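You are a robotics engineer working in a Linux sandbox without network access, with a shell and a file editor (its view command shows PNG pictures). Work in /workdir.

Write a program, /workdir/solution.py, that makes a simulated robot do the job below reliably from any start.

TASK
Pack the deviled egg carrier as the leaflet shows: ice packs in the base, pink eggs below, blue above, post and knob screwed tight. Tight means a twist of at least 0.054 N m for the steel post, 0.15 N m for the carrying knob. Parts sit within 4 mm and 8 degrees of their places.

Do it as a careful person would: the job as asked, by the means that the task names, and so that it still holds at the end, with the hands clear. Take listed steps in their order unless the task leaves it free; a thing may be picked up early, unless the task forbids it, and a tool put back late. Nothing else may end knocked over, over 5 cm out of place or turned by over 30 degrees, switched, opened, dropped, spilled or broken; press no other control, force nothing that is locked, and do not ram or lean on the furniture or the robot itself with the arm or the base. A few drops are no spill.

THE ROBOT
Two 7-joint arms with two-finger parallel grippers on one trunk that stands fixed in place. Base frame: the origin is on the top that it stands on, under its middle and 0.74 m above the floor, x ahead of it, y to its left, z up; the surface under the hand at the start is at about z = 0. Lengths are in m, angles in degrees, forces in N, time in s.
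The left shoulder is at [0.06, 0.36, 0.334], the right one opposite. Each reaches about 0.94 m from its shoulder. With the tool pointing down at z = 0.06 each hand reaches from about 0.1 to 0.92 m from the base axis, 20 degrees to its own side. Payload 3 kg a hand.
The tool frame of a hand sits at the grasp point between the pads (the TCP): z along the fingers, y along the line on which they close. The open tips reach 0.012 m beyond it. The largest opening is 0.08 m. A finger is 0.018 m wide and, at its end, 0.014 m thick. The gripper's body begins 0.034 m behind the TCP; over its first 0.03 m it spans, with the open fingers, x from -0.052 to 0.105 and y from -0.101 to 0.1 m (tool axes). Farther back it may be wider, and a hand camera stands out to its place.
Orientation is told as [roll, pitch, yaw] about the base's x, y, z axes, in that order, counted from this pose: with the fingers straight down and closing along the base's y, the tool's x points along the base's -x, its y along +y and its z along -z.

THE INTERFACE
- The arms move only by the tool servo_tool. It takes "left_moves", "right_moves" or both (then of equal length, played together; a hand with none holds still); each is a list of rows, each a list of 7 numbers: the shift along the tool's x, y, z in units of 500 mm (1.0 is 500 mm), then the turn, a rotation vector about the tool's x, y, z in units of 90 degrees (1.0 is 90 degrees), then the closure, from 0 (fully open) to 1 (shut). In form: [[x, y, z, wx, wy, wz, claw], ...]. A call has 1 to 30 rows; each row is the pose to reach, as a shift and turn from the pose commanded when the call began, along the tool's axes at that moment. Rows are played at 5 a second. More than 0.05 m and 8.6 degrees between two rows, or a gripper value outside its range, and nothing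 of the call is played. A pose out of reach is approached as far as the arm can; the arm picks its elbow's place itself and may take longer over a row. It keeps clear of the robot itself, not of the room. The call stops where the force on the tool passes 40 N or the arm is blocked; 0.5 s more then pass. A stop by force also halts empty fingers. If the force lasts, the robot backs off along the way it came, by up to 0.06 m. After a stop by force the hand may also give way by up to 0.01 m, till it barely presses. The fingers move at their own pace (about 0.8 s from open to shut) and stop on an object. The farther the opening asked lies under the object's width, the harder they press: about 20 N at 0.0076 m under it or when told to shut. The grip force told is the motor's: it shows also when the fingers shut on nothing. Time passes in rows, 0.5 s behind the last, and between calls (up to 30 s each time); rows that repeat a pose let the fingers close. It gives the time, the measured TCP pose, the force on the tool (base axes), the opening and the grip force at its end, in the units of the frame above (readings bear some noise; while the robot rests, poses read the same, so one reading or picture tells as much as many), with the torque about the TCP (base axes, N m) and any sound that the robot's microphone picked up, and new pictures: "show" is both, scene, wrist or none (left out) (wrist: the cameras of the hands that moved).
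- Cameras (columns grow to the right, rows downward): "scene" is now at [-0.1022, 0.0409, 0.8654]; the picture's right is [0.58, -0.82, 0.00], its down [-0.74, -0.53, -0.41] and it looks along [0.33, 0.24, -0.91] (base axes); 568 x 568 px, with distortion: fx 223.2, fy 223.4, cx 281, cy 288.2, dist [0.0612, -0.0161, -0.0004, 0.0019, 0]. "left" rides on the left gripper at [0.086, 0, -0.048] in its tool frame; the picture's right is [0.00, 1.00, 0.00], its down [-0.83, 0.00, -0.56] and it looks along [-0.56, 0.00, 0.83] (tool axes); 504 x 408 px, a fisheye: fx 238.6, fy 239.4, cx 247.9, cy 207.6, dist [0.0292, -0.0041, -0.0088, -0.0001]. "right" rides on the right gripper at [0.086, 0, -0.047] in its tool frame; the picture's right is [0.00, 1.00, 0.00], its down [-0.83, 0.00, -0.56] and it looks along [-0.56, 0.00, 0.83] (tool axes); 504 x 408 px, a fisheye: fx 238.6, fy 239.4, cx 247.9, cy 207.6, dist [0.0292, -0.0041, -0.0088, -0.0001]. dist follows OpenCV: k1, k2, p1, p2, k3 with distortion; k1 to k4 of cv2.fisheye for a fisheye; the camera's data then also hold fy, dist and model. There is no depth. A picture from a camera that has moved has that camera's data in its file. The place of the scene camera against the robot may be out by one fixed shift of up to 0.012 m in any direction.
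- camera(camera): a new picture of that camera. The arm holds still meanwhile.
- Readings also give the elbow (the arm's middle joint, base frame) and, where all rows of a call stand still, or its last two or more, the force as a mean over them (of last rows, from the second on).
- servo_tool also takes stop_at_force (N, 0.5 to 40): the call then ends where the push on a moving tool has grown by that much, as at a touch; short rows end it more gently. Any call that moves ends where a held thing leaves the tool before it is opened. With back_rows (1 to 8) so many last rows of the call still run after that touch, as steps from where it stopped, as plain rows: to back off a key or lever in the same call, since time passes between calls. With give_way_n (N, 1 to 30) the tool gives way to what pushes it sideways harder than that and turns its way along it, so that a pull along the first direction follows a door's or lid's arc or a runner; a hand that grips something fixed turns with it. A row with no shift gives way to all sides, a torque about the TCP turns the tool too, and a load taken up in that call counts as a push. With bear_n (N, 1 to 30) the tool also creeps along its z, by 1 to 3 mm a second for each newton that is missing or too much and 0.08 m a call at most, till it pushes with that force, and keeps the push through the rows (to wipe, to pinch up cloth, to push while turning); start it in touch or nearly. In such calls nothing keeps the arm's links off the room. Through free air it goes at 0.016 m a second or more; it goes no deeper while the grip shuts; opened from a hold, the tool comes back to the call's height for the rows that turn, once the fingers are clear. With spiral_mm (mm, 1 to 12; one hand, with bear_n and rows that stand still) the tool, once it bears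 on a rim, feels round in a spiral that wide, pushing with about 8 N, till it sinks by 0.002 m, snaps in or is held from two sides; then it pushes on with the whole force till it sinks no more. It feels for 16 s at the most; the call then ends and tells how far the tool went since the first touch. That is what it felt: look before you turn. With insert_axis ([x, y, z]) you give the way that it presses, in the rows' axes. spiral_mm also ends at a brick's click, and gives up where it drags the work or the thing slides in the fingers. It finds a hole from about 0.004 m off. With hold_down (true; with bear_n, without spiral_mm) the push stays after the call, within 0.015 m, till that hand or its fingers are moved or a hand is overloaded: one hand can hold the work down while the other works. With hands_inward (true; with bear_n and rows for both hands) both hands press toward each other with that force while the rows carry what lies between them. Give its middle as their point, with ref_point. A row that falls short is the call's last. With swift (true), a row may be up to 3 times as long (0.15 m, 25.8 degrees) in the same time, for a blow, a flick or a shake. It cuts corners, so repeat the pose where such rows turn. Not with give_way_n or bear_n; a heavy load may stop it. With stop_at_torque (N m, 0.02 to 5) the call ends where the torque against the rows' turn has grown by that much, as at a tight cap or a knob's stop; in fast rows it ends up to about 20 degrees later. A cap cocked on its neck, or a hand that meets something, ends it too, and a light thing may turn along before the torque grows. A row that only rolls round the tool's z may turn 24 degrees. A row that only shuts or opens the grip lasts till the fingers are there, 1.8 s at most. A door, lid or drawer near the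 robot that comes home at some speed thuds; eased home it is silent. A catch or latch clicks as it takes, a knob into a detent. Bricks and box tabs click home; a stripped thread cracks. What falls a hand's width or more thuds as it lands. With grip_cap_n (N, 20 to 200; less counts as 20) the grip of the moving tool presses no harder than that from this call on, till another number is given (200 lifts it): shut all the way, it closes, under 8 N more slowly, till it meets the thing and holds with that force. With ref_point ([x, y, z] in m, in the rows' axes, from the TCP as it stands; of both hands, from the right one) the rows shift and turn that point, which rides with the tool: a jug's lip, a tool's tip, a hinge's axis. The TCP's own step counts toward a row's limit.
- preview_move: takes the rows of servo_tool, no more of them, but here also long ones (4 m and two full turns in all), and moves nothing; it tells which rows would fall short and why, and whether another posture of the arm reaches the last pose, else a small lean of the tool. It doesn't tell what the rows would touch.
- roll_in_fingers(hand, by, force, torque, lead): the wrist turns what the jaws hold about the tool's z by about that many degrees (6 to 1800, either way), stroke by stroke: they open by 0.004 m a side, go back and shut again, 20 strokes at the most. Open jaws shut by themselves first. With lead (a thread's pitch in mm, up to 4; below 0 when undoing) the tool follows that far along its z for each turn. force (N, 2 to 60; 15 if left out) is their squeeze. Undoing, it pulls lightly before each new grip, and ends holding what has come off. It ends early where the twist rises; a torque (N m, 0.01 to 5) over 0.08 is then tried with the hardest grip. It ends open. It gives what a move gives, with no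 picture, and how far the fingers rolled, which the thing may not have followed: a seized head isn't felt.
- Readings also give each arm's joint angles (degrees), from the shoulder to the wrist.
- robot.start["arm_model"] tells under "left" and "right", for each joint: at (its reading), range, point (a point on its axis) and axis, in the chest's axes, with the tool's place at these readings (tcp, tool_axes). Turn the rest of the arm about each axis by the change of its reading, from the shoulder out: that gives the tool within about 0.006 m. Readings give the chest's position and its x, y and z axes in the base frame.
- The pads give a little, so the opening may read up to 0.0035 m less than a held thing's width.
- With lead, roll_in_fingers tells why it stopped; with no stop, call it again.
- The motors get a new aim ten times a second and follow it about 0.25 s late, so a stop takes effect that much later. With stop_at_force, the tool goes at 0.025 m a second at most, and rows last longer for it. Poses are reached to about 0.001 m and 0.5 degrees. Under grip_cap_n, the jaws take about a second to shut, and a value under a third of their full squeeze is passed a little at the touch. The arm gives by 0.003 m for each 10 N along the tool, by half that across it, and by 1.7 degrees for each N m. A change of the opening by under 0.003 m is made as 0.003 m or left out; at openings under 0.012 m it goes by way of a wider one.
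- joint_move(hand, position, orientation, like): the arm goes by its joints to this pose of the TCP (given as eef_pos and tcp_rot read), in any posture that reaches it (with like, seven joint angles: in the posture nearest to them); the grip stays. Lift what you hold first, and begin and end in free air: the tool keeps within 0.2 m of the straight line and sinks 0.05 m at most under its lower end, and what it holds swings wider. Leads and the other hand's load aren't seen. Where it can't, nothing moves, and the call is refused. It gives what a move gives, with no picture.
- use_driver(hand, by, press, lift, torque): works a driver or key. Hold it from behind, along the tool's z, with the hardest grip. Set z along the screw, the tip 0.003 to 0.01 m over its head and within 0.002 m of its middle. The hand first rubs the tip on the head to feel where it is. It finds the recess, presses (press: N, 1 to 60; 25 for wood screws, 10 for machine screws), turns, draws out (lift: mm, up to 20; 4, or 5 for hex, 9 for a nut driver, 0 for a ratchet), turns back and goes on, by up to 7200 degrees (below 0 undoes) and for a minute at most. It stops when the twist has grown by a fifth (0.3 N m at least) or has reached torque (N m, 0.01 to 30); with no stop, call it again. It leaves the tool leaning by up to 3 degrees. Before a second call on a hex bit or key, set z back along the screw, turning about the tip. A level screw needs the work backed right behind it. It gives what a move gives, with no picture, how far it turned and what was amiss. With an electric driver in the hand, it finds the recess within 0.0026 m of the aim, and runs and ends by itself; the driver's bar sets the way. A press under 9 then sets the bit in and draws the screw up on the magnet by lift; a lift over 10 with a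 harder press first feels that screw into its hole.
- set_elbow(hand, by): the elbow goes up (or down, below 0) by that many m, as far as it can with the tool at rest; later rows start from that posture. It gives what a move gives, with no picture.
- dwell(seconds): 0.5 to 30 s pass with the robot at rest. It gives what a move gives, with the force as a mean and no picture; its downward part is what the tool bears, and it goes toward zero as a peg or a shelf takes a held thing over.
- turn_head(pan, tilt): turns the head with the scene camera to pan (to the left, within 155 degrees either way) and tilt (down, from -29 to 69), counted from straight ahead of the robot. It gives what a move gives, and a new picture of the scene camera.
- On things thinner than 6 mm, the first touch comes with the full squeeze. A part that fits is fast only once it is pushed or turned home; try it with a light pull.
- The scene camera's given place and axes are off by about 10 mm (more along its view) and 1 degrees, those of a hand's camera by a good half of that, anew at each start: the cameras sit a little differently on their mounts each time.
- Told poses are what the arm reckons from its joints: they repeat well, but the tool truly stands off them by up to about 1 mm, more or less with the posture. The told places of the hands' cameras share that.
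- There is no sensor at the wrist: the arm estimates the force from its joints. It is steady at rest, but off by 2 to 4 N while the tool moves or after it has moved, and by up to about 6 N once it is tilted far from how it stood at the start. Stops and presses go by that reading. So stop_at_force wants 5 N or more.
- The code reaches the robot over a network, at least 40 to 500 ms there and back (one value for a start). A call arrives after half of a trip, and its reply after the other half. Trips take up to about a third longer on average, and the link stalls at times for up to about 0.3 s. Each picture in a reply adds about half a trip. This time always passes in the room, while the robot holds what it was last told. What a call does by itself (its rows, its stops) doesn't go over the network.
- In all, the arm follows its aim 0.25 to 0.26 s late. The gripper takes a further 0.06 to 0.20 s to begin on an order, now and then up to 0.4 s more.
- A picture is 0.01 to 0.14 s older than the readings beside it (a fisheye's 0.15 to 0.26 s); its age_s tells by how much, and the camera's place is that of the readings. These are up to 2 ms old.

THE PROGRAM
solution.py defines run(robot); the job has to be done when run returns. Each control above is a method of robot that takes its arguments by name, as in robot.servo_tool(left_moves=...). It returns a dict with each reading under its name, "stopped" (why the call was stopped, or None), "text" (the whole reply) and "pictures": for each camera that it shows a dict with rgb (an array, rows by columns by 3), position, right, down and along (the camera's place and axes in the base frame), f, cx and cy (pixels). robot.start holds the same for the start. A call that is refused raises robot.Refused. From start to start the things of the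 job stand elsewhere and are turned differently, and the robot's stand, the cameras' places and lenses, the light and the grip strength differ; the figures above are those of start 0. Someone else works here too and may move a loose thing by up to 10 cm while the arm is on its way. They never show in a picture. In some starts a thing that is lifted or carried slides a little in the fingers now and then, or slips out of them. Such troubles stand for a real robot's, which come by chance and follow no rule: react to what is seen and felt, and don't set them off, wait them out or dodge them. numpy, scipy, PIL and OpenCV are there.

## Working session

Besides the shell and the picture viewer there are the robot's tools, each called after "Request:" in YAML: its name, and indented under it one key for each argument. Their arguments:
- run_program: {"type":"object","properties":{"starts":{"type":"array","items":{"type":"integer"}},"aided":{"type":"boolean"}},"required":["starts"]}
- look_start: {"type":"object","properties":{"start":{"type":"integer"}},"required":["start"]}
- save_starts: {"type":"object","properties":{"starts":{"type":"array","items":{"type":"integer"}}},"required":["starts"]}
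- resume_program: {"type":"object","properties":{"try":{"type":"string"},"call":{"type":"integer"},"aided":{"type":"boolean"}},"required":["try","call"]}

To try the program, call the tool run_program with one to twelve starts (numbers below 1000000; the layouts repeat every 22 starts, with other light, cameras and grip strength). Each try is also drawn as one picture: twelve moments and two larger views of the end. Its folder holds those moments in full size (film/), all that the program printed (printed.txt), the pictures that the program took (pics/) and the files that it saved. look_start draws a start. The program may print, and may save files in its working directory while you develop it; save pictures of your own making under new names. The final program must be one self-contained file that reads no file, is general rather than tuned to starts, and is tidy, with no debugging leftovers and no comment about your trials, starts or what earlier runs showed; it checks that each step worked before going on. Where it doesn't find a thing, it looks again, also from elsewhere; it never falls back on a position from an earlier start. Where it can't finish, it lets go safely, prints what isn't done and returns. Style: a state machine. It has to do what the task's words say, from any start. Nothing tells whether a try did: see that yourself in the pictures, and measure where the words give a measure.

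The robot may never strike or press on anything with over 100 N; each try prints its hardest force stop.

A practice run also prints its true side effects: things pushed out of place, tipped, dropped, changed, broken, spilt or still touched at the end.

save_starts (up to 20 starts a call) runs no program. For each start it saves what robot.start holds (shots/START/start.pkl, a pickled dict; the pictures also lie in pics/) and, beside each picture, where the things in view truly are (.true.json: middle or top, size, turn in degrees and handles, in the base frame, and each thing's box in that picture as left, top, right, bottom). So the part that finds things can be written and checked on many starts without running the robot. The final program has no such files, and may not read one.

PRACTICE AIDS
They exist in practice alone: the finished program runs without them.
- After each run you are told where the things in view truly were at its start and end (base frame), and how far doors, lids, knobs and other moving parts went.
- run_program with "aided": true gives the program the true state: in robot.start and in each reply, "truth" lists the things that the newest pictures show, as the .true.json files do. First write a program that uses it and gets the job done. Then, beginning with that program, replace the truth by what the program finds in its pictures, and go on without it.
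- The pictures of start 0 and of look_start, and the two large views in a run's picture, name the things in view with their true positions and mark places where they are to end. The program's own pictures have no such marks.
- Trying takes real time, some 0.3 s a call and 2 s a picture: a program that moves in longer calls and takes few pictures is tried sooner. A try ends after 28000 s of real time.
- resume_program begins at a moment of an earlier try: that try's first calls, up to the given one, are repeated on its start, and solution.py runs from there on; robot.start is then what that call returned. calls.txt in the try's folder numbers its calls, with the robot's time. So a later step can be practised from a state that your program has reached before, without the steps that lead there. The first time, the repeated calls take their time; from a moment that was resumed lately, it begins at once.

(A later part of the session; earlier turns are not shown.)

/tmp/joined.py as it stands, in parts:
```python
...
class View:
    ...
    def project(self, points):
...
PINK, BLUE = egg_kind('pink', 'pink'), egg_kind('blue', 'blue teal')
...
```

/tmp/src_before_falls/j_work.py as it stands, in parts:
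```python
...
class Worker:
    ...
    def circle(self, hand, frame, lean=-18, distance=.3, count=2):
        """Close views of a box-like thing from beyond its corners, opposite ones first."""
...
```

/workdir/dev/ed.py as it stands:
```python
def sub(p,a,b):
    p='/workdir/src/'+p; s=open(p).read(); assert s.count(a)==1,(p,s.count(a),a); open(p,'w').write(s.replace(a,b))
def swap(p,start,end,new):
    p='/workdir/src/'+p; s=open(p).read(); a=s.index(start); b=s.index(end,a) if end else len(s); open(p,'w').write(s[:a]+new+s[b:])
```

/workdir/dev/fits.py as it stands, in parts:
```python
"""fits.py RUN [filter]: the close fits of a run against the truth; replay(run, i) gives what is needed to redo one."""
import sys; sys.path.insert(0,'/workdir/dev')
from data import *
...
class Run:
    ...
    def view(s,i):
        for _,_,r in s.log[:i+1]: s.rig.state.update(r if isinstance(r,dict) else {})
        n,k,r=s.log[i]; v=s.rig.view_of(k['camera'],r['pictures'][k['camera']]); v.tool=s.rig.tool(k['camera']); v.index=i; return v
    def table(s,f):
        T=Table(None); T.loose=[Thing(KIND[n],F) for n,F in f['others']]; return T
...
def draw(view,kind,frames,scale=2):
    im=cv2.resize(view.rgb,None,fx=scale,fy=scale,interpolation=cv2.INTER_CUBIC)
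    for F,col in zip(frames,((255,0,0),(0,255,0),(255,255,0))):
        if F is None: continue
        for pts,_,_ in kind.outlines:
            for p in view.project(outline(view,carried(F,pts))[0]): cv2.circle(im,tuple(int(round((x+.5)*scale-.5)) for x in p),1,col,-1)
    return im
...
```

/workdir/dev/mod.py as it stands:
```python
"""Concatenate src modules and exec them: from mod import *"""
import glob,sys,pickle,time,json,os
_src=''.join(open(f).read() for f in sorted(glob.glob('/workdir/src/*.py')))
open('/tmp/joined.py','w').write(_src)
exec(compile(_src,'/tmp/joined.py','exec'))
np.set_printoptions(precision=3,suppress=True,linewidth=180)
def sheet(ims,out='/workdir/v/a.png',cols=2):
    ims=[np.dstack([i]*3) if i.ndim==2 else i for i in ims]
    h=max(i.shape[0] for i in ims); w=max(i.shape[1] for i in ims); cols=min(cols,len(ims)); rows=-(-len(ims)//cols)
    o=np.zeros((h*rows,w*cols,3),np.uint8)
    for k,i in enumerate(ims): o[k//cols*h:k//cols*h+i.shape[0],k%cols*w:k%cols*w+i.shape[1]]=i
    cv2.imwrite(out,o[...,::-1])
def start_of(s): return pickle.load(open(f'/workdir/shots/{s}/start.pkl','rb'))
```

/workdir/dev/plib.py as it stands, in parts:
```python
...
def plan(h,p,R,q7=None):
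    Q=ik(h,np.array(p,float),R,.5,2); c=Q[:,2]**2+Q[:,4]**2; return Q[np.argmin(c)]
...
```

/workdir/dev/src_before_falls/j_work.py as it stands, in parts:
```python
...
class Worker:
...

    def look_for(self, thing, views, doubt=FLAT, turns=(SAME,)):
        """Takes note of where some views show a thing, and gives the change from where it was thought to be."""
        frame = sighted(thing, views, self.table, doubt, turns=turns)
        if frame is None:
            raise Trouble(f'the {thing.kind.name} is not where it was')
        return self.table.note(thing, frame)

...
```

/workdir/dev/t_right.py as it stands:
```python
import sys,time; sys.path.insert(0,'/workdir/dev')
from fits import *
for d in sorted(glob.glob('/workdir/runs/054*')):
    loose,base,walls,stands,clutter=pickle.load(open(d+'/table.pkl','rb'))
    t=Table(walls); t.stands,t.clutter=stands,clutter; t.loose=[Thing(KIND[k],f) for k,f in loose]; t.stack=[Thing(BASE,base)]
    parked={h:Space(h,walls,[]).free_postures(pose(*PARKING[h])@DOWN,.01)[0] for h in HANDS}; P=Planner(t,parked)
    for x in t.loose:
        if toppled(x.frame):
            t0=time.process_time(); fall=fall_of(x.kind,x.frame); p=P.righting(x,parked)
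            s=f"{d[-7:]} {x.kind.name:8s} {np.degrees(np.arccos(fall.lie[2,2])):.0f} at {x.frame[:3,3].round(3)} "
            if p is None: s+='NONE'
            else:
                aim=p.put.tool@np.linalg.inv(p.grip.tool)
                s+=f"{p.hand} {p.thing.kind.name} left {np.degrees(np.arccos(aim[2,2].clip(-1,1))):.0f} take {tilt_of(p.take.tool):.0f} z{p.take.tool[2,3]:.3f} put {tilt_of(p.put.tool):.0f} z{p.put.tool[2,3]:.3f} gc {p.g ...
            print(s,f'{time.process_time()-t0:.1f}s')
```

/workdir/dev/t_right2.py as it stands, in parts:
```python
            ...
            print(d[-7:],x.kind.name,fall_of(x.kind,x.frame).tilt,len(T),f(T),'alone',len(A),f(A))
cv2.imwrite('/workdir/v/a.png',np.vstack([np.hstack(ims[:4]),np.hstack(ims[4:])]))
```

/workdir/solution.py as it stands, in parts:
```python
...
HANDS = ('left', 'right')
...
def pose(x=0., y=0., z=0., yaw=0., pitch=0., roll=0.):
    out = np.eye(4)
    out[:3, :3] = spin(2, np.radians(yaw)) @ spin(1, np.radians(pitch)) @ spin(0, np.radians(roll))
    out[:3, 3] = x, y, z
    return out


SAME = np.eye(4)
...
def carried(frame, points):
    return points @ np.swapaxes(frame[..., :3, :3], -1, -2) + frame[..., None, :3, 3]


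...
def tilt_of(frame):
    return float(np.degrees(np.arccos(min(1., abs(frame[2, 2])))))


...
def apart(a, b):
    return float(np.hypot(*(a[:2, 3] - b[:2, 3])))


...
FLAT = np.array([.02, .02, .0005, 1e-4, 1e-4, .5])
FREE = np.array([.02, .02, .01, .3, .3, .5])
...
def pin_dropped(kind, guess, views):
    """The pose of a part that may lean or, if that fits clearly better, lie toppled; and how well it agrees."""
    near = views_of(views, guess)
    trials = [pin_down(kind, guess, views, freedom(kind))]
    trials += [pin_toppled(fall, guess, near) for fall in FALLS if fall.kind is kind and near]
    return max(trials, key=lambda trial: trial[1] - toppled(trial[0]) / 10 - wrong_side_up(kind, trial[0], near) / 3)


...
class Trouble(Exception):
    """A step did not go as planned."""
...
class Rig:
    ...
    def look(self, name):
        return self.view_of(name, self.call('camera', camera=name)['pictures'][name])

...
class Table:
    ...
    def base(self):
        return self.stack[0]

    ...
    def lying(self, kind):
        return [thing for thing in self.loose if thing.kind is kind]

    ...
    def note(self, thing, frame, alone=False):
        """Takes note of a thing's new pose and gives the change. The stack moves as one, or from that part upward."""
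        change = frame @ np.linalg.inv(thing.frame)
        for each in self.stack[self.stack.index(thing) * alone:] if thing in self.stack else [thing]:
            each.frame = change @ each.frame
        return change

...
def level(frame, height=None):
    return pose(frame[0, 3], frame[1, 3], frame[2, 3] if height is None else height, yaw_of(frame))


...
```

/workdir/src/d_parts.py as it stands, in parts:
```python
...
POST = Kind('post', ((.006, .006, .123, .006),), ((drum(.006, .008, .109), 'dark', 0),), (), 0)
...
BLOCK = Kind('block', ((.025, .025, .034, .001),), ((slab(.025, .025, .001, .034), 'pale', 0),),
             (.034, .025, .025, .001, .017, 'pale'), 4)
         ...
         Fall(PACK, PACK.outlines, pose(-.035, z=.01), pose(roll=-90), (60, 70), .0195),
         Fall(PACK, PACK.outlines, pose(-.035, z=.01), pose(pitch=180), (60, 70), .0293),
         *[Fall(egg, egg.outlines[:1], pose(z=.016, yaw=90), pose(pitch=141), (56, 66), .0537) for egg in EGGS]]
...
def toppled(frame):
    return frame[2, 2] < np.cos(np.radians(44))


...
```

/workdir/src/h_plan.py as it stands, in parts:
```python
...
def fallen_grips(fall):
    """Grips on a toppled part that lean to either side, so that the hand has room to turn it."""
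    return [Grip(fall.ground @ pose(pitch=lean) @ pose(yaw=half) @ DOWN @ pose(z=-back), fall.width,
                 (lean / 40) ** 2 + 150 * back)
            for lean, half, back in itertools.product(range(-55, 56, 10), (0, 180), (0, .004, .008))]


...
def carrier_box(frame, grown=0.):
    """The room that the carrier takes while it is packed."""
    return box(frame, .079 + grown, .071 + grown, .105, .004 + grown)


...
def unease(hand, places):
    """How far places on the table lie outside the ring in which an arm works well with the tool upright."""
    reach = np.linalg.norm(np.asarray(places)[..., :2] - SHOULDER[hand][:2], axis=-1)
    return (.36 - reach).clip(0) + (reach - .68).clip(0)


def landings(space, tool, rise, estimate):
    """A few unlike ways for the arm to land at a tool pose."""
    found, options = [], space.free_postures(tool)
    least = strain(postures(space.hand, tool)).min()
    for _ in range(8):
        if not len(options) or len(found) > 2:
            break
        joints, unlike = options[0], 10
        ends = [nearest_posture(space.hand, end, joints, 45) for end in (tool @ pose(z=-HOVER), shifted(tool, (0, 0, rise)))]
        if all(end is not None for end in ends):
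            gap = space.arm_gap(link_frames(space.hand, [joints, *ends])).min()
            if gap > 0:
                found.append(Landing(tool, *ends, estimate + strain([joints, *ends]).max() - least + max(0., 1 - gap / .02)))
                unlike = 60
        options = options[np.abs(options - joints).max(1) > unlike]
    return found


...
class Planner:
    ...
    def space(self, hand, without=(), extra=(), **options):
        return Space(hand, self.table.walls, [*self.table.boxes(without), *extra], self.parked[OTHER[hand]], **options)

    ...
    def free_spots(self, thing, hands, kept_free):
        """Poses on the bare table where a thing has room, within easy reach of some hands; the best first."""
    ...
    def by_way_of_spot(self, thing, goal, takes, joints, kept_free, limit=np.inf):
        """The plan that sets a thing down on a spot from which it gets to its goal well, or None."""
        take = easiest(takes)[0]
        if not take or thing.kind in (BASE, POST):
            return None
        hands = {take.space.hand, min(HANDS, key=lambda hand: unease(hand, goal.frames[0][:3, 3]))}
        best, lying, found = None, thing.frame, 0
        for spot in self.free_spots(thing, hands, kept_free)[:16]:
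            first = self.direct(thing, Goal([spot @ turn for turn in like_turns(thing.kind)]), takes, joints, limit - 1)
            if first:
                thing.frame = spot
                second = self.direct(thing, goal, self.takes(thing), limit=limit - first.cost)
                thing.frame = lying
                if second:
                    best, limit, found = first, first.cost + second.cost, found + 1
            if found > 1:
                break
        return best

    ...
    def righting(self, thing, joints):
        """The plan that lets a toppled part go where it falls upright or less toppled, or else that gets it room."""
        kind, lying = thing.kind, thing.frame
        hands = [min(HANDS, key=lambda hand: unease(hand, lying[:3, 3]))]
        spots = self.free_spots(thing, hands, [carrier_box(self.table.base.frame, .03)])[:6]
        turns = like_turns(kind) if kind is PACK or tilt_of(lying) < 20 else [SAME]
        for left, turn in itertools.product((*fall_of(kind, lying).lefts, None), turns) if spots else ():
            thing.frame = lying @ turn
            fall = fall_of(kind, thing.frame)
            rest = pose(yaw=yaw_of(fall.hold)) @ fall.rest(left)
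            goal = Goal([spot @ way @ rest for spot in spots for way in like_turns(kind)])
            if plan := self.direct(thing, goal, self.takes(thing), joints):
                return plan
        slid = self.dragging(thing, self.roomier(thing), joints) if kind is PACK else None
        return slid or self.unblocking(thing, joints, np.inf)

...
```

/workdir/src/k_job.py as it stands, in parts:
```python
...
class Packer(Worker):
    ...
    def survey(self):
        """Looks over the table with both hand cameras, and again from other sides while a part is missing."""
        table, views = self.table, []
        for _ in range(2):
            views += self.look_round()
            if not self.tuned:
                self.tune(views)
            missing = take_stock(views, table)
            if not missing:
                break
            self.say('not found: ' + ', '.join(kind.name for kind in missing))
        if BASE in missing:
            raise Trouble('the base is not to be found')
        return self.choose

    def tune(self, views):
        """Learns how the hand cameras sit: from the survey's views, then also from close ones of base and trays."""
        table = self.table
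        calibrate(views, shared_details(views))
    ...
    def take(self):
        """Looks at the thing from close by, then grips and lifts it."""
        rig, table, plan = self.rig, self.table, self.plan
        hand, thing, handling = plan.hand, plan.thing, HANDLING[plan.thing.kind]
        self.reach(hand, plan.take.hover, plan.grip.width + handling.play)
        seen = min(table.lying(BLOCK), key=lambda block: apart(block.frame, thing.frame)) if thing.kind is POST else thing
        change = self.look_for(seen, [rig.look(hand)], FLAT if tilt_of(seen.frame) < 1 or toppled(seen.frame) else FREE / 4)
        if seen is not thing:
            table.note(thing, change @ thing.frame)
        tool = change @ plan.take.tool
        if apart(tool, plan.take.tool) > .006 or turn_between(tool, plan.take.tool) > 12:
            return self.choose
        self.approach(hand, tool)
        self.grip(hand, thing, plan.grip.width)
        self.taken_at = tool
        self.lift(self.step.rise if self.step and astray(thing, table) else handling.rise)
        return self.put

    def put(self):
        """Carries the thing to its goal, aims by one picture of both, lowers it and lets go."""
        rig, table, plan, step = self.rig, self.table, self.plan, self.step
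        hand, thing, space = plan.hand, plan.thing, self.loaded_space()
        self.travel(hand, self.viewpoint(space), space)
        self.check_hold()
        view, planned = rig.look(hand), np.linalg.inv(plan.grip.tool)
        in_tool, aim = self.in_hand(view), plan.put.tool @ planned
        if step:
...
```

Request:
run_program:
  starts: [5,9,1,6]
  aided: true

```text
start 5: the program ran to its end; ended at 487 s after 259 calls; force stops 0; side effects: none; picture: runs/056_start5/film.png
truly, at the start (base frame, m): carrier base middle [0.22, 0.128, 0.017], turned 179.0 degrees; ice pack middle [0.389, 0.133, 0.01], turned 98.0 degrees; ice pack middle [0.476, 0.143, 0.01], turned 81.0 degrees; egg tray middle [0.274, -0.08, 0.021], turned -95.0 degrees; pink deviled egg middle [0.048, 0.215, 0.016], turned -149.0 degrees; pink deviled egg middle [0.385, 0.338, 0.026], turned -17.0 degrees; pink deviled egg middle [0.31, 0.491, 0.016], turned -127.0 degrees; pink deviled egg middle [0.594, 0.365, 0.016], turned -66.0 degrees; egg tray middle [0.432, -0.023, 0.021], turned -82.0 degrees; blue deviled egg middle [0.257, 0.308, 0.026], turned -97.0 degrees; blue deviled egg middle [0.25, 0.395, 0.026], turned 56.0 degrees; blue deviled egg middle [0.479, 0.29, 0.026], turned 19.0 degrees; blue deviled egg middle [0.385, 0.264, 0.026], turned -106.0 degrees; clear cover middle [0.524, -0.279, 0.054], turned 99.0 degrees; steel post middle [0.212, -0.252, 0.066], turned -113.0 degrees; carrying knob middle [0.156, 0.02, 0.017], turned 21.0 degrees
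truly, at the end (base frame, m): carrier base middle [0.22, 0.128, 0.017], turned 179.0 degrees; ice pack middle [0.133, -0.106, 0.01], turned 180.0 degrees; ice pack middle [0.476, 0.143, 0.01], turned 81.0 degrees; egg tray middle [0.274, -0.08, 0.021], turned -95.0 degrees; pink deviled egg middle [0.048, 0.215, 0.016], turned -149.0 degrees; pink deviled egg middle [0.392, 0.518, 0.016], turned 175.0 degrees; pink deviled egg middle [0.31, 0.491, 0.016], turned -127.0 degrees; pink deviled egg middle [0.594, 0.365, 0.016], turned -66.0 degrees; egg tray middle [0.432, -0.023, 0.021], turned -82.0 degrees; blue deviled egg middle [0.405, -0.224, 0.016], turned -179.0 degrees; blue deviled egg middle [0.25, 0.395, 0.026], turned 56.0 degrees; blue deviled egg middle [0.479, 0.29, 0.026], turned 19.0 degrees; blue deviled egg middle [0.385, 0.264, 0.026], turned -106.0 degrees; clear cover middle [0.524, -0.279, 0.054], turned 99.0 degrees; steel post middle [0.212, -0.252, 0.066], turned -113.0 degrees; carrying knob middle [0.156, 0.02, 0.017], turned 21.0 degrees
  236 s  trouble? true ice 180 | seen ice 99
  236 s  trouble? RIGHT ice pack to 90 leans 11 5
  258 s  trouble in take: the fingers did not get down to the grip
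  262 s  trouble? RIGHT ice pack to 90 leans 10 5
  278 s  trouble in take: the fingers did not get down to the grip
  327 s  trouble? true  | seen ice 175
  327 s  trouble? RIGHT ice pack to 180 leans 7 5
  403 s  trouble? true ice 180 | seen ice 175
  403 s  trouble? RIGHT ice pack to 180 leans 26 25
  487 s  trouble? true ice 180 | seen ice 94
calls 260 real 680 cpu 65 MB 267

start 9: the program ran to its end; ended at 230 s after 123 calls; force stops 0; side effects: none; picture: runs/056_start9/film.png
truly, at the start (base frame, m): carrier base middle [0.304, 0.137, 0.017], turned -89.0 degrees; ice pack middle [0.41, 0.137, 0.01], turned -94.0 degrees; ice pack middle [0.479, 0.139, 0.01], turned 80.0 degrees; egg tray middle [0.202, -0.037, 0.021], turned -89.0 degrees; pink deviled egg middle [0.139, 0.188, 0.016], turned 159.0 degrees; pink deviled egg middle [0.223, 0.388, 0.026], turned 167.0 degrees; pink deviled egg middle [0.477, 0.37, 0.026], turned 22.0 degrees; pink deviled egg middle [0.443, 0.476, 0.016], turned -89.0 degrees; egg tray middle [0.388, -0.063, 0.021], turned -101.0 degrees; blue deviled egg middle [0.288, 0.284, 0.026], turned -152.0 degrees; blue deviled egg middle [0.32, 0.499, 0.016], turned 22.0 degrees; blue deviled egg middle [0.385, 0.367, 0.026], turned -87.0 degrees; blue deviled egg middle [0.416, 0.241, 0.02], turned -74.0 degrees; clear cover middle [0.555, -0.29, 0.054], turned -5.0 degrees; steel post middle [0.274, -0.296, 0.066], turned -59.0 degrees; carrying knob middle [0.32, -0.206, 0.017], turned 81.0 degrees
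truly, at the end (base frame, m): carrier base middle [0.304, 0.137, 0.017], turned -89.0 degrees; ice pack middle [0.41, 0.137, 0.01], turned -94.0 degrees; ice pack middle [0.479, 0.139, 0.01], turned 80.0 degrees; egg tray middle [0.202, -0.037, 0.021], turned -89.0 degrees; pink deviled egg middle [0.139, 0.188, 0.016], turned 159.0 degrees; pink deviled egg middle [0.223, 0.388, 0.026], turned 167.0 degrees; pink deviled egg middle [0.562, 0.464, 0.016], turned 133.0 degrees; pink deviled egg middle [0.443, 0.476, 0.016], turned -89.0 degrees; egg tray middle [0.388, -0.063, 0.021], turned -101.0 degrees; blue deviled egg middle [0.288, 0.284, 0.026], turned -152.0 degrees; blue deviled egg middle [0.32, 0.499, 0.016], turned 22.0 degrees; blue deviled egg middle [0.514, 0.566, 0.016], turned 11.0 degrees; blue deviled egg middle [0.416, 0.241, 0.02], turned -74.0 degrees; clear cover middle [0.555, -0.29, 0.054], turned -5.0 degrees; steel post middle [0.274, -0.296, 0.066], turned -59.0 degrees; carrying knob middle [0.174, -0.204, 0.017], turned 137.0 degrees
  229 s  trouble? true blue31 | seen blue35
calls 124 real 299 cpu 30 MB 242

start 1: the program ran to its end; ended at 296 s after 170 calls; force stops 0; side effects: none; picture: runs/056_start1/film.png
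truly, at the start (base frame, m): carrier base middle [0.226, 0.15, 0.017], turned -86.0 degrees; ice pack middle [0.349, 0.133, 0.01], turned -97.0 degrees; ice pack middle [0.428, 0.093, 0.01], turned -92.0 degrees; egg tray middle [0.221, -0.045, 0.021], turned -103.0 degrees; pink deviled egg middle [0.077, 0.196, 0.016], turned 150.0 degrees; pink deviled egg middle [0.269, 0.293, 0.026], turned -99.0 degrees; pink deviled egg middle [0.25, 0.38, 0.026], turned 112.0 degrees; pink deviled egg middle [0.519, 0.423, 0.016], turned 124.0 degrees; egg tray middle [0.393, -0.068, 0.021], turned -91.0 degrees; blue deviled egg middle [0.25, 0.463, 0.016], turned 44.0 degrees; blue deviled egg middle [0.19, 0.296, 0.026], turned -111.0 degrees; blue deviled egg middle [0.342, 0.382, 0.026], turned 75.0 degrees; blue deviled egg middle [0.375, 0.293, 0.026], turned 161.0 degrees; clear cover middle [0.485, -0.242, 0.054], turned -94.0 degrees; steel post middle [0.209, -0.282, 0.066], turned -86.0 degrees; carrying knob middle [0.146, -0.173, 0.017], turned -141.0 degrees
truly, at the end (base frame, m): carrier base middle [0.226, 0.15, 0.017], turned -86.0 degrees; ice pack middle [0.293, -0.279, 0.01], turned -90.0 degrees; ice pack middle [0.428, 0.093, 0.01], turned -92.0 degrees; egg tray middle [0.221, -0.045, 0.021], turned -103.0 degrees; pink deviled egg middle [0.077, 0.196, 0.016], turned 150.0 degrees; pink deviled egg middle [0.269, 0.293, 0.026], turned -99.0 degrees; pink deviled egg middle [0.077, 0.012, 0.016], turned -79.0 degrees; pink deviled egg middle [0.519, 0.423, 0.016], turned 124.0 degrees; egg tray middle [0.393, -0.068, 0.021], turned -91.0 degrees; blue deviled egg middle [0.25, 0.463, 0.016], turned 44.0 degrees; blue deviled egg middle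 [0.19, 0.296, 0.026], turned -111.0 degrees; blue deviled egg middle [0.4, 0.529, 0.016], turned 171.0 degrees; blue deviled egg middle [0.375, 0.293, 0.026], turned 161.0 degrees; clear cover middle [0.485, -0.242, 0.054], turned -94.0 degrees; steel post middle [0.209, -0.282, 0.066], turned -86.0 degrees; carrying knob middle [0.146, -0.173, 0.017], turned -141.0 degrees
   96 s  trouble joint_move was refused: it found no way there; nothing moved
  215 s  trouble? true ice 180 | seen ice 172
  215 s  trouble? RIGHT ice pack to 70 leans 26 85
  296 s  trouble? true  | seen 
calls 171 real 405 cpu 47 MB 277

start 6: the program ran to its end; ended at 630 s after 349 calls; force stops 0; side effects: none; picture: runs/056_start6/film.png
truly, at the start (base frame, m): carrier base middle [0.307, 0.55, 0.017], turned -90.0 degrees; ice pack middle [0.418, 0.572, 0.01], turned -82.0 degrees; ice pack middle [0.489, 0.556, 0.01], turned -85.0 degrees; egg tray middle [0.234, 0.347, 0.021], turned -94.0 degrees; pink deviled egg middle [0.454, 0.9, 0.016], turned 151.0 degrees; pink deviled egg middle [0.124, 0.523, 0.016], turned -177.0 degrees; pink deviled egg middle [0.323, 0.78, 0.026], turned 135.0 degrees; pink deviled egg middle [0.294, 0.895, 0.016], turned -172.0 degrees; egg tray middle [0.41, 0.344, 0.021], turned -76.0 degrees; blue deviled egg middle [0.338, 0.675, 0.026], turned -66.0 degrees; blue deviled egg middle [0.116, 0.661, 0.016], turned -8.0 degrees; blue deviled egg middle [0.535, 0.806, 0.016], turned -121.0 degrees; blue deviled egg middle [0.413, 0.777, 0.026], turned -142.0 degrees; clear cover middle [0.509, 0.131, 0.054], turned 82.0 degrees; steel post middle [0.244, 0.151, 0.066], turned -94.0 degrees; carrying knob middle [0.35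, 0.178, 0.017], turned 150.0 degrees
truly, at the end (base frame, m): carrier base middle [0.307, 0.55, 0.017], turned -90.0 degrees; ice pack middle [0.209, 0.894, 0.01], turned -3.0 degrees; ice pack middle [0.489, 0.556, 0.01], turned -85.0 degrees; egg tray middle [0.234, 0.347, 0.021], turned -94.0 degrees; pink deviled egg middle [0.454, 0.9, 0.016], turned 151.0 degrees; pink deviled egg middle [0.124, 0.523, 0.016], turned -177.0 degrees; pink deviled egg middle [0.141, 0.815, 0.013], turned -111.0 degrees; pink deviled egg middle [0.328, 0.891, 0.016], turned -173.0 degrees; egg tray middle [0.41, 0.344, 0.021], turned -76.0 degrees; blue deviled egg middle [0.338, 0.675, 0.026], turned -66.0 degrees; blue deviled egg middle [0.151, 0.73, 0.016], turned 3.0 degrees; blue deviled egg middle [0.535, 0.806, 0.016], turned -121.0 degrees; blue deviled egg middle [0.413, 0.777, 0.026], turned -142.0 degrees; clear cover middle [0.509, 0.131, 0.054], turned 82.0 degrees; steel post middle [0.244, 0.151, 0.066], turned -94.0 degrees; carrying knob middle [0.34, 0.156, 0.017], turned 125.0 degrees
  229 s  trouble? true carr180 ice 90 pink141 | seen ice 87 knob177 pink141
  229 s  trouble? RIGHT ice pack to 60 leans 15 77
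  276 s  trouble? RIGHT knob to 95 leans 22 60
  294 s  trouble? RIGHT knob to 95 leans 22 60
  360 s  trouble? RIGHT pink egg to 66 leans 15 60
  387 s  trouble in take: the pink egg has slipped out of the fingers
  390 s  trouble? RIGHT pink egg to 66 leans 16 60
  394 s  trouble in take: the pink egg is not where it was
  435 s  trouble? true carr90 pink141 | seen ice 104 knob91 pink141
  435 s  trouble? NO PLAN ice pack
  435 s  trouble? RIGHT knob to 90 leans 4 5
  474 s  trouble? RIGHT pink egg to 66 leans 25 50
  483 s  trouble in take: the pink egg is not where it was
  483 s  trouble? RIGHT pink egg to 66 leans 25 50
  527 s  trouble? true carr90 pink141 | seen knob89 pink19 pink142
  527 s  trouble? RIGHT knob to 10 leans 14 65
  630 s  trouble? true pink141 | seen pink143
calls 350 real 904 cpu 109 MB 342
```

```bash
cd /workdir && cat runs/056_start6/notes.txt | tail -22; sed -n 12,60p dev/fits.py; python3 dev/fits.py 056_start6 egg | tail -12
```

```text
 149   276 s  ice pack is turned over
 149   276 s  trouble? RIGHT knob to 95 leans 22 60
 154   294 s  trouble? RIGHT knob to 95 leans 22 60
 164 refused it found no way there; nothing moved
 165 refused it found no way there; nothing moved
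 199   360 s  knob is turned over
 199   360 s  trouble? RIGHT pink egg to 66 leans 15 60
 218   387 s  trouble in take: the pink egg has slipped out of the fingers
 220   390 s  trouble? RIGHT pink egg to 66 leans 16 60
 223   394 s  trouble in take: the pink egg is not where it was
 250   435 s  trouble? true carr90 pink141 | seen ice 104 knob91 pink141
 250   435 s  trouble? NO PLAN ice pack
 250   435 s  trouble? RIGHT knob to 90 leans 4 5
 265   474 s  knob is turned over
 265   474 s  trouble? RIGHT pink egg to 66 leans 25 50
 270   483 s  trouble in take: the pink egg is not where it was
 270   483 s  trouble? RIGHT pink egg to 66 leans 25 50
 298   527 s  trouble? true carr90 pink141 | seen knob89 pink19 pink142
 298   527 s  trouble? RIGHT knob to 10 leans 14 65
 311 refused it found no way there; nothing moved
 322   584 s  knob is turned over
 349   630 s  trouble? true pink141 | seen pink143
    c=(F@(0,0,height(kind)/2,1))[:3]; d=level(F)[:3,:3].T@(c-t['centre'])
    return np.r_[d*1000,wrapped(yaw_of(F)-t['yaw'],360/kind.turns) if kind.turns else 0,tilt_of(F),t['tilt']]
def fmt(e): return 'None' if e is None else '[%5.1f %5.1f %5.1f] yaw %5.1f tilt %4.1f/%4.1f'%tuple(e)
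class Run:
    def __init__(s,name):
        s.dir=rundir(name); s.log=getlog(name); s.dev=pickle.load(open(s.dir+'/dev.pkl','rb')); s.fits=s.dev['fits']
        s.rig=Rig(Fake(s.log[0][2]))
        for n,(fix,wood) in s.dev['cams'].items(): s.rig.cameras[n].fix,s.rig.cameras[n].wood=fix,wood
    def view(s,i):
        for _,_,r in s.log[:i+1]: s.rig.state.update(r if isinstance(r,dict) else {})
        n,k,r=s.log[i]; v=s.rig.view_of(k['camera'],r['pictures'][k['camera']]); v.tool=s.rig.tool(k['camera']); v.index=i; return v
    def table(s,f):
        T=Table(None); T.loose=[Thing(KIND[n],F) for n,F in f['others']]; return T
if __name__=='__main__':
    for name in sys.argv[1].split(','):
        R=Run(name)
        for j,f in enumerate(R.fits):
            i=f['views'][0] if f['views'] else None
            if i is None or len(f['views'])>1: continue
            kind=KIND[f['kind']]; t=truth_of(R.log,i,kind,f['guess'])
            line=f"{j:3d} c{i} s{f['step']} {f['state'][:6]:6s} {'held' if f['held'] else '    '} {f['kind']:9s} guess {fmt(err(kind,f['guess'],t))} | out {fmt(err(kind,f['out'],t))}"
            if len(sys.argv)<3 or all(w in line for w in sys.argv[2:]): print(line)
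def draw(view,kind,frames,scale=2):
    im=cv2.resize(view.rgb,None,fx=scale,fy=scale,interpolation=cv2.INTER_CUBIC)
    for F,col in zip(frames,((255,0,0),(0,255,0),(255,255,0))):
        if F is None: continue
        for pts,_,_ in kind.outlines:
            for p in view.project(outline(view,carried(F,pts))[0]): cv2.circle(im,tuple(int(round((x+.5)*scale-.5)) for x in p),1,col,-1)
    return im
def surveys(R):
    used={i for f in R.fits for i in f['views']}; groups=[[]]
    for i,(n,k,r) in enumerate(R.log):
        if n=='camera' and k['camera']!='scene':
            if i in used or (groups[-1] and i-groups[-1][-1]>9): groups.append([])
            if i not in used: groups[-1].append(i)
    return [g[:12] for g in groups if len(g)>=9]
  1 c63 s1 take        pink egg  guess [ -0.0   0.9  -1.0] yaw  -2.0 tilt  0.0/ 0.0 | out [ -0.6   0.5  -1.0] yaw   4.6 tilt  0.0/ 0.0
  2 c77 s1 take        blue egg  guess [  0.6  -0.5  -0.5] yaw  -0.5 tilt  0.0/ 0.0 | out [  0.6  -0.7  -0.5] yaw  -2.6 tilt  0.0/ 0.0
 11 c204 s1 take        pink egg  guess [  0.3  -1.8   3.3] yaw  -1.5 tilt 38.7/141.0 | out [  0.8   1.4   3.3] yaw   6.3 tilt 38.8/141.0
 12 c218 s1 in_han held pink egg  guess [ -2.6  78.6  44.1] yaw -12.7 tilt 38.5/141.0 | out None
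 13 c223 s1 take        pink egg  guess [ -2.6  78.6  44.1] yaw -12.7 tilt 38.5/141.0 | out None
 16 c270 s1 take        pink egg  guess [  0.6  -1.0  -0.8] yaw   4.1 tilt 38.7/141.0 | out None
 17 c271 s1 take        pink egg  guess [  0.6  -1.0  -0.8] yaw   4.1 tilt 38.7/141.0 | out [ -1.3  -7.6  -0.7] yaw   7.9 tilt 38.6/141.0
```

```bash
cd /workdir && python3 dev/calls.py 056_start6 204 219 | cut -c1-220; python3 - <<'EOF'
import sys; sys.path.insert(0,'/workdir/dev')
from fits import *
R=Run('056_start6'); ims=[]
for j in (11,12,16,17):
    f=R.fits[j]; v=R.view(f['views'][0]); im=draw(v,replace(PINK,outlines=PINK.outlines[:1]),[f['guess'],f['out']],2)
    c=(v.project(f['guess'][:3,3])*2).astype(int); c=c.clip(200,[808,616]); ims.append(im[c[1]-200:c[1]+200,c[0]-200:c[0]+200])
cv2.imwrite('/workdir/v/a.png',np.hstack(ims)[...,::-1])
EOF
```

```text
204 cam
205 372 joint l  p [66.3, 863.0, 56.7] [-0.8, -15.0, -33.4] F [2.1, 1.1, -0.5] w66.2 g0.1  
206 374 servo l 5r [0, 0, 34] w67 stop7.0 p [72.7, 858.2, 24.5] [-1.0, -15.5, -33.4] F [0.7, 1.2, -0.6] w66.2 g0.0  
207 375 servo l 1r [0, 0, 0] w51  p [72.6, 858.3, 24.4] [-1.0, -15.5, -33.4] F [0.6, 1.3, -0.6] w50.8 g0.8  
208 376 dwell l  p [72.6, 858.2, 24.4] [-1.0, -15.5, -33.4] F [0.7, 1.3, -0.7] w50.6 g0.7  
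209 378 dwell l  p [72.6, 858.2, 24.4] [-1.0, -15.5, -33.4] F [0.7, 1.2, -0.7] w50.6 g0.4  
210 378 servo l 4r [-11, -1, -39] w51  p [72.9, 858.4, 32.6] [-0.9, -15.4, -33.4] F [-0.3, 1.2, -0.1] w50.6 g1.0 stopped in row 1 (left hand): the held thing left the tool; the comman 
211 380 servo l 4r [-8, -1, -31] w51  p [72.3, 857.9, 64.5] [-0.9, -15.5, -33.4] F [0.0, 0.5, -3.2] w50.2 g0.0  
212 381 dwell l  p [72.2, 857.9, 64.3] [-1.0, -15.5, -33.4] F [0.0, 0.6, -3.1] w50.2 g0.0  
213 382 dwell l  p [72.2, 857.9, 64.4] [-1.0, -15.5, -33.4] F [0.0, 0.6, -3.1] w50.2 g0.0  
214 383 dwell l  p [72.2, 857.9, 64.4] [-1.0, -15.5, -33.4] F [0.0, 0.6, -3.1] w50.2 g0.1  
215 384 dwell l  p [72.2, 857.9, 64.4] [-1.0, -15.5, -33.4] F [0.0, 0.6, -3.1] w50.2 g0.0  
216 386 dwell l  p [72.2, 857.9, 64.4] [-1.0, -15.5, -33.4] F [0.0, 0.5, -3.2] w50.2 g0.0  
217 387 dwell l  p [72.2, 857.9, 64.4] [-1.0, -15.5, -33.4] F [0.0, 0.6, -3.1] w50.2 g0.1  
218 cam
219 388 servo l 1r [0, 0, 0] w60  p [72.2, 857.9, 64.3] [-1.0, -15.5, -33.4] F [0.0, 0.5, -3.0] w60.3 g0.1  
```

View /workdir/v/a.png

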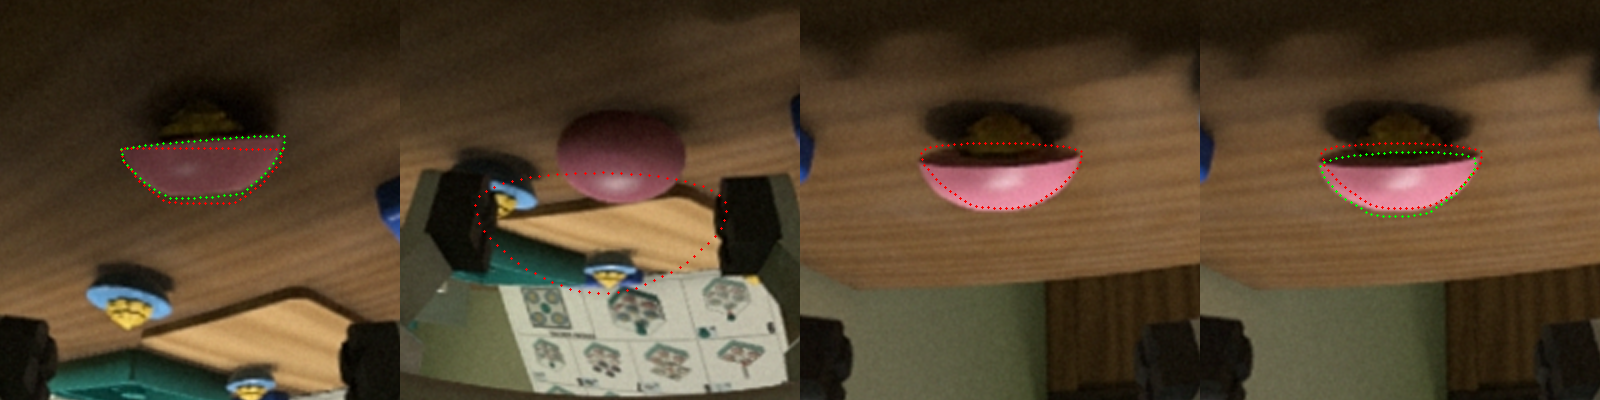

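```bash
cd /workdir && cat > /tmp/e4.py <<'EOF'
import sys; sys.path.insert(0,'/workdir/dev')
from ed import *
sub('h_plan.py','(0, 180), (0, .004, .008))]','(0, 180), (0, .003, .006))]')
sub('h_plan.py','[carrier_box(self.table.base.frame, .03)])[:6]','[carrier_box(self.table.base.frame, .03)])[:10]')
sub('d_parts.py','pose(pitch=180), (60, 70), .0293)','pose(pitch=180), (60, 70, 77), .0293)')
sub('k_job.py','''            raise Trouble('the base is not to be found')
        return self.choose
''','''            raise Trouble('the base is not to be found')
        for thing in table.loose:
            if toppled(thing.frame):
                self.inspect(thing, views)
        return self.choose
''')
sub('j_work.py','''    def look_for(self, thing, views''','''    def inspect(self, thing, views):
        """Takes note of how a part that seems toppled lies, from close views round it and some earlier ones."""
        middle = thing.frame @ pose(z=thing.kind.tiers[0][2] / 2)
        lowest = carried(thing.frame, thing.kind.outlines[0][0])[:, 2].min()
        close = self.circle(handier(middle), middle, lean=-5, distance=.19, count=4)
        thing.frame = pin_dropped(thing.kind, level(middle, max(lowest, 0.)), views + close)[0]

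    def look_for(self, thing, views''')
sub('h_plan.py','''def landings(space''','''def handier(frame):
    """The hand that works best at a place."""
    return min(HANDS, key=lambda hand: unease(hand, frame[:3, 3]))


def landings(space''')
sub('h_plan.py','''        hands = [min(HANDS, key=lambda hand: unease(hand, lying[:3, 3]))]
        spots = self.free_spots(thing, hands, ''','''        spots = self.free_spots(thing, [handier(lying)], ''')
sub('h_plan.py','''{take.space.hand, min(HANDS, key=lambda hand: unease(hand, goal.frames[0][:3, 3]))}''','''{take.space.hand, handier(goal.frames[0])}''')
swap('k_job.py',"        seen = min(table.lying(BLOCK)","        tool = change @ plan.take.tool",'''        change = SAME if toppled(thing.frame) else self.look_before_taking(hand, thing)
''')
sub('k_job.py','''    def put(self):''','''    def look_before_taking(self, hand, thing):
        """How a thing under the hand has moved from where it was thought to be. The post is told by its block."""
        views = [self.rig.look(hand)]
        if thing.kind is not POST:
            return self.look_for(thing, views, FLAT if tilt_of(thing.frame) < 1 else FREE / 4)
        block = min(self.table.lying(BLOCK), key=lambda block: apart(block.frame, thing.frame))
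        return self.table.note(thing, self.look_for(block, views) @ thing.frame)

    def put(self):''')
EOF
python3 /tmp/e4.py; ./build.sh; python3 dev/t_right.py
sed -i 's/^TOPPLE = .*/TOPPLE = [(PINK, 0, (100, 85), .04), (BLUE, 0, (100, 85), .06), (PINK, 0, (100, 85), .05), (BLUE, 0, (100, 85), .07), (PACK, 0, (-48, -40), .05)]/; s/state\[.rounds.\] < 4/state["rounds"] < 3/' dev/q16.py; cat dev/q16.py >> solution.py
```

```text
2565 solution.py
_start0 ice pack 90 at [0.397 0.408 0.017] NONE 1.2s
_start0 pink egg 141 at [0.356 0.443 0.033] NONE 0.2s
_start1 ice pack 180 at [0.257 0.151 0.03 ] NONE 0.8s
_start1 knob     180 at [ 0.31  -0.02   0.037] right knob left 110 take 28 z0.017 put 45 z0.023 gc 1.3 cost 3.3 to [ 0.17 -0.14] 4.2s
start10 blue egg 141 at [0.242 0.654 0.035] left pink egg left 0 take 0 z0.029 put 0 z0.020 gc 1.3 cost 1.7 to [0.1  0.81] 3.5s
start15 ice pack 90 at [0.347 0.53  0.028] left ice pack left 60 take 5 z0.030 put 86 z0.082 gc 0.0 cost 3.4 to [0.12 0.79] 1.2s
start15 knob     90 at [0.114 0.099 0.018] NONE 0.1s
start16 ice pack 90 at [0.415 0.486 0.015] left ice pack left 60 take 15 z0.015 put 77 z0.082 gc 0.1 cost 4.8 to [0.55 0.76] 0.9s
_start4 ice pack 180 at [0.348 0.439 0.044] left ice pack left 167 take 30 z0.056 put 30 z0.056 gc 0.2 cost 0.7 to [0.35 0.48] 2.4s
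_start4 knob     65 at [0.317 0.219 0.012] NONE 0.3s
_start6 ice pack 90 at [0.357 0.566 0.048] left ice pack left 60 take 21 z0.052 put 69 z0.082 gc 0.4 cost 1.6 to [0.11 0.73] 1.2s
_start6 knob     65 at [0.315 0.241 0.008] left knob left 0 take 3 z0.022 put 60 z0.027 gc 0.5 cost 4.9 to [0.32 0.23] 1.7s
_start9 knob     180 at [ 0.469 -0.201  0.034] left knob left 110 take 36 z0.014 put 35 z0.024 gc 1.7 cost 7.1 to [ 0.39 -0.2 ] 1.5s
_start9 blue egg 141 at [0.311 0.268 0.035] right blue egg left 141 take 6 z0.029 put 5 z0.021 gc 0.9 cost 1.6 to [0.46 0.06] 1.2s
```

Request:
run_program:
  starts: [5,14,6,16]
  aided: true

```text
start 5: the program ran to its end; ended at 493 s after 262 calls; force stops 0; side effects: none; picture: runs/057_start5/film.png
truly, at the start (base frame, m): carrier base middle [0.22, 0.128, 0.017], turned 179.0 degrees; ice pack middle [0.389, 0.133, 0.01], turned 98.0 degrees; ice pack middle [0.476, 0.143, 0.01], turned 81.0 degrees; egg tray middle [0.274, -0.08, 0.021], turned -95.0 degrees; pink deviled egg middle [0.048, 0.215, 0.016], turned -149.0 degrees; pink deviled egg middle [0.385, 0.338, 0.026], turned -17.0 degrees; pink deviled egg middle [0.31, 0.491, 0.016], turned -127.0 degrees; pink deviled egg middle [0.594, 0.365, 0.016], turned -66.0 degrees; egg tray middle [0.432, -0.023, 0.021], turned -82.0 degrees; blue deviled egg middle [0.257, 0.308, 0.026], turned -97.0 degrees; blue deviled egg middle [0.25, 0.395, 0.026], turned 56.0 degrees; blue deviled egg middle [0.479, 0.29, 0.026], turned 19.0 degrees; blue deviled egg middle [0.385, 0.264, 0.026], turned -106.0 degrees; clear cover middle [0.524, -0.279, 0.054], turned 99.0 degrees; steel post middle [0.212, -0.252, 0.066], turned -113.0 degrees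; carrying knob middle [0.156, 0.02, 0.017], turned 21.0 degrees
truly, at the end (base frame, m): carrier base middle [0.22, 0.128, 0.017], turned 179.0 degrees; ice pack middle [0.389, 0.133, 0.01], turned 98.0 degrees; ice pack middle [0.134, -0.112, 0.01], turned -3.0 degrees; egg tray middle [0.274, -0.08, 0.021], turned -95.0 degrees; pink deviled egg middle [0.048, 0.215, 0.016], turned -149.0 degrees; pink deviled egg middle [0.566, 0.525, 0.013], turned -178.0 degrees; pink deviled egg middle [0.321, 0.584, 0.013], turned 40.0 degrees; pink deviled egg middle [0.605, 0.368, 0.016], turned -55.0 degrees; egg tray middle [0.432, -0.023, 0.021], turned -82.0 degrees; blue deviled egg middle [0.257, 0.308, 0.026], turned -97.0 degrees; blue deviled egg middle [0.25, 0.395, 0.026], turned 56.0 degrees; blue deviled egg middle [0.556, 0.358, 0.016], turned -74.0 degrees; blue deviled egg middle [0.459, 0.18, 0.016], turned -88.0 degrees; clear cover middle [0.524, -0.279, 0.054], turned 99.0 degrees; steel post middle [0.212, -0.252, 0.066], turned -113.0 degrees; carrying knob middle [0.156, 0.02, 0.017], turned 21.0 degrees
  334 s  trouble? true ice 90 pink141 pink141 | seen ice 86 pink138 pink141
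  334 s  trouble? RIGHT ice pack to 60 leans 15 77
  371 s  trouble? NO PLAN pink egg
  371 s  trouble? RIGHT blue egg to 0 leans 0 0
  398 s  trouble? RIGHT pink egg to 141 leans 6 5
  493 s  trouble? true pink141 pink141 | seen pink140 pink142
  493 s  trouble? NO PLAN pink egg
calls 263 real 815 cpu 67 MB 279

start 14: the program ran to its end; ended at 379 s after 205 calls; force stops 1, the hardest at 40 N; side effects: none; picture: runs/057_start14/film.png
truly, at the start (base frame, m): carrier base middle [0.307, 0.429, 0.017], turned -92.0 degrees; ice pack middle [0.412, 0.435, 0.01], turned -94.0 degrees; ice pack middle [0.476, 0.458, 0.01], turned -102.0 degrees; egg tray middle [0.276, 0.249, 0.021], turned -93.0 degrees; pink deviled egg middle [0.2, 0.756, 0.016], turned -4.0 degrees; pink deviled egg middle [0.173, 0.439, 0.016], turned 153.0 degrees; pink deviled egg middle [0.337, 0.808, 0.016], turned 29.0 degrees; pink deviled egg middle [0.453, 0.754, 0.016], turned 111.0 degrees; egg tray middle [0.438, 0.257, 0.021], turned -92.0 degrees; blue deviled egg middle [0.299, 0.588, 0.026], turned 56.0 degrees; blue deviled egg middle [0.087, 0.506, 0.016], turned 34.0 degrees; blue deviled egg middle [0.166, 0.611, 0.016], turned -108.0 degrees; blue deviled egg middle [0.42, 0.562, 0.026], turned -176.0 degrees; clear cover middle [0.424, 0.035, 0.054], turned 123.0 degrees; steel post middle [0.248, 0.125, 0.066], turned -72.0 degrees; carrying knob middle [0.072, 0.173, 0.017], turned -46.0 degrees
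truly, at the end (base frame, m): carrier base middle [0.307, 0.429, 0.017], turned -92.0 degrees; ice pack middle [0.412, 0.435, 0.01], turned -94.0 degrees; ice pack middle [0.525, 0.701, 0.01], turned 132.0 degrees; egg tray middle [0.276, 0.249, 0.021], turned -93.0 degrees; pink deviled egg middle [0.261, 0.783, 0.016], turned -5.0 degrees; pink deviled egg middle [0.173, 0.439, 0.016], turned 153.0 degrees; pink deviled egg middle [0.337, 0.808, 0.016], turned 29.0 degrees; pink deviled egg middle [0.429, 0.753, 0.016], turned 92.0 degrees; egg tray middle [0.438, 0.257, 0.021], turned -92.0 degrees; blue deviled egg middle [0.087, 0.506, 0.016], turned 34.0 degrees; blue deviled egg middle [0.42, 0.562, 0.026], turned -176.0 degrees; clear cover middle [0.424, 0.035, 0.054], turned 123.0 degrees; steel post middle [0.248, 0.125, 0.066], turned -72.0 degrees; carrying knob middle [0.072, 0.173, 0.017], turned -46.0 degrees; blue dye cup middle [0.472, -0.143, 0.038], turned -90.0 degrees; red dye cup middle [0.362, -0.143, 0.038], turned -90.0 degrees
   98 s  trouble the pink egg is not where it was
  130 s  trouble the pink egg is not where it was
  176 s  trouble the left arm was stopped on its way: stopped (left hand): the force on the tool passed its li
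  286 s  trouble? true blue141 ice 90 | seen ice 85 blue141
  286 s  trouble? RIGHT ice pack to 60 leans 16 77
  311 s  trouble? RIGHT blue egg to 66 leans 25 50
  379 s  trouble? true  | seen 
calls 206 real 645 cpu 66 MB 288

start 6: the program ran to its end; ended at 603 s after 329 calls; force stops 0; side effects: none; picture: runs/057_start6/film.png
truly, at the start (base frame, m): carrier base middle [0.307, 0.55, 0.017], turned -90.0 degrees; ice pack middle [0.418, 0.572, 0.01], turned -82.0 degrees; ice pack middle [0.489, 0.556, 0.01], turned -85.0 degrees; egg tray middle [0.234, 0.347, 0.021], turned -94.0 degrees; pink deviled egg middle [0.454, 0.9, 0.016], turned 151.0 degrees; pink deviled egg middle [0.124, 0.523, 0.016], turned -177.0 degrees; pink deviled egg middle [0.323, 0.78, 0.026], turned 135.0 degrees; pink deviled egg middle [0.294, 0.895, 0.016], turned -172.0 degrees; egg tray middle [0.41, 0.344, 0.021], turned -76.0 degrees; blue deviled egg middle [0.338, 0.675, 0.026], turned -66.0 degrees; blue deviled egg middle [0.116, 0.661, 0.016], turned -8.0 degrees; blue deviled egg middle [0.535, 0.806, 0.016], turned -121.0 degrees; blue deviled egg middle [0.413, 0.777, 0.026], turned -142.0 degrees; clear cover middle [0.509, 0.131, 0.054], turned 82.0 degrees; steel post middle [0.244, 0.151, 0.066], turned -94.0 degrees; carrying knob middle [0.35, 0.178, 0.017], turned 150.0 degrees
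truly, at the end (base frame, m): carrier base middle [0.307, 0.55, 0.017], turned -90.0 degrees; ice pack middle [0.258, 0.858, 0.01], turned 7.0 degrees; ice pack middle [0.489, 0.556, 0.01], turned -85.0 degrees; egg tray middle [0.234, 0.347, 0.021], turned -94.0 degrees; pink deviled egg middle [0.124, 0.523, 0.016], turned -177.0 degrees; pink deviled egg middle [0.16, 0.705, 0.016], turned -136.0 degrees; pink deviled egg middle [0.196, 0.942, 0.016], turned -78.0 degrees; egg tray middle [0.41, 0.344, 0.021], turned -76.0 degrees; blue deviled egg middle [0.13, 0.87, 0.013], turned -47.0 degrees; blue deviled egg middle [0.072, 0.765, 0.016], turned -90.0 degrees; blue deviled egg middle [0.535, 0.806, 0.016], turned -121.0 degrees; clear cover middle [0.509, 0.131, 0.054], turned 82.0 degrees; steel post middle [0.244, 0.151, 0.066], turned -94.0 degrees; carrying knob middle [0.35, 0.178, 0.017], turned 150.0 degrees; serving board middle [0.352, 0.73, 0.005], turned -90.0 degrees
  312 s  trouble? true blue141 blue141 ice 90 | seen ice 94 blue142 blue141
  312 s  trouble? RIGHT ice pack to 60 leans 26 69
  342 s  trouble? RIGHT pink egg to 0 leans 0 0
  368 s  trouble? RIGHT blue egg to 141 leans 34 35
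  397 s  trouble? RIGHT blue egg to 66 leans 26 50
  488 s  trouble? true blue141 | seen blue139
  488 s  trouble? RIGHT blue egg to 141 leans 7 5
  602 s  trouble? true blue141 | seen blue141
calls 330 real 974 cpu 86 MB 293

start 16: the program ran to its end; ended at 478 s after 251 calls; force stops 0; side effects: none; picture: runs/057_start16/film.png
truly, at the start (base frame, m): carrier base middle [0.283, 0.443, 0.017], turned -89.0 degrees; ice pack middle [0.421, 0.399, 0.01], turned -93.0 degrees; ice pack middle [0.48, 0.463, 0.01], turned -89.0 degrees; egg tray middle [0.224, 0.257, 0.021], turned -52.0 degrees; pink deviled egg middle [0.474, 0.759, 0.016], turned 107.0 degrees; pink deviled egg middle [0.208, 0.779, 0.016], turned -135.0 degrees; pink deviled egg middle [0.451, 0.667, 0.026], turned -94.0 degrees; egg tray middle [0.428, 0.241, 0.021], turned -84.0 degrees; blue deviled egg middle [0.244, 0.569, 0.026], turned -53.0 degrees; blue deviled egg middle [0.477, 0.588, 0.026], turned 40.0 degrees; blue deviled egg middle [0.376, 0.569, 0.026], turned -72.0 degrees; clear cover middle [0.547, 0.046, 0.054], turned -109.0 degrees; steel post middle [0.273, 0.117, 0.066], turned -80.0 degrees; carrying knob middle [0.138, 0.049, 0.017], turned -123.0 degrees; leaflet middle [0.621, 0.445, 0.133], turned -90.0 degrees; serving board middle [0.352, 0.63, 0.005], turned -90.0 degrees
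truly, at the end (base frame, m): 
  161 s  trouble the blue egg is not where it was
  270 s  trouble? true ice 180 | seen ice 177
  270 s  trouble? RIGHT ice pack to 180 leans 6 5
  371 s  trouble? true  | seen ice 178
  371 s  trouble? RIGHT ice pack to 180 leans 6 5
  478 s  trouble? true  | seen ice 179
calls 252 real 797 cpu 72 MB 338
```

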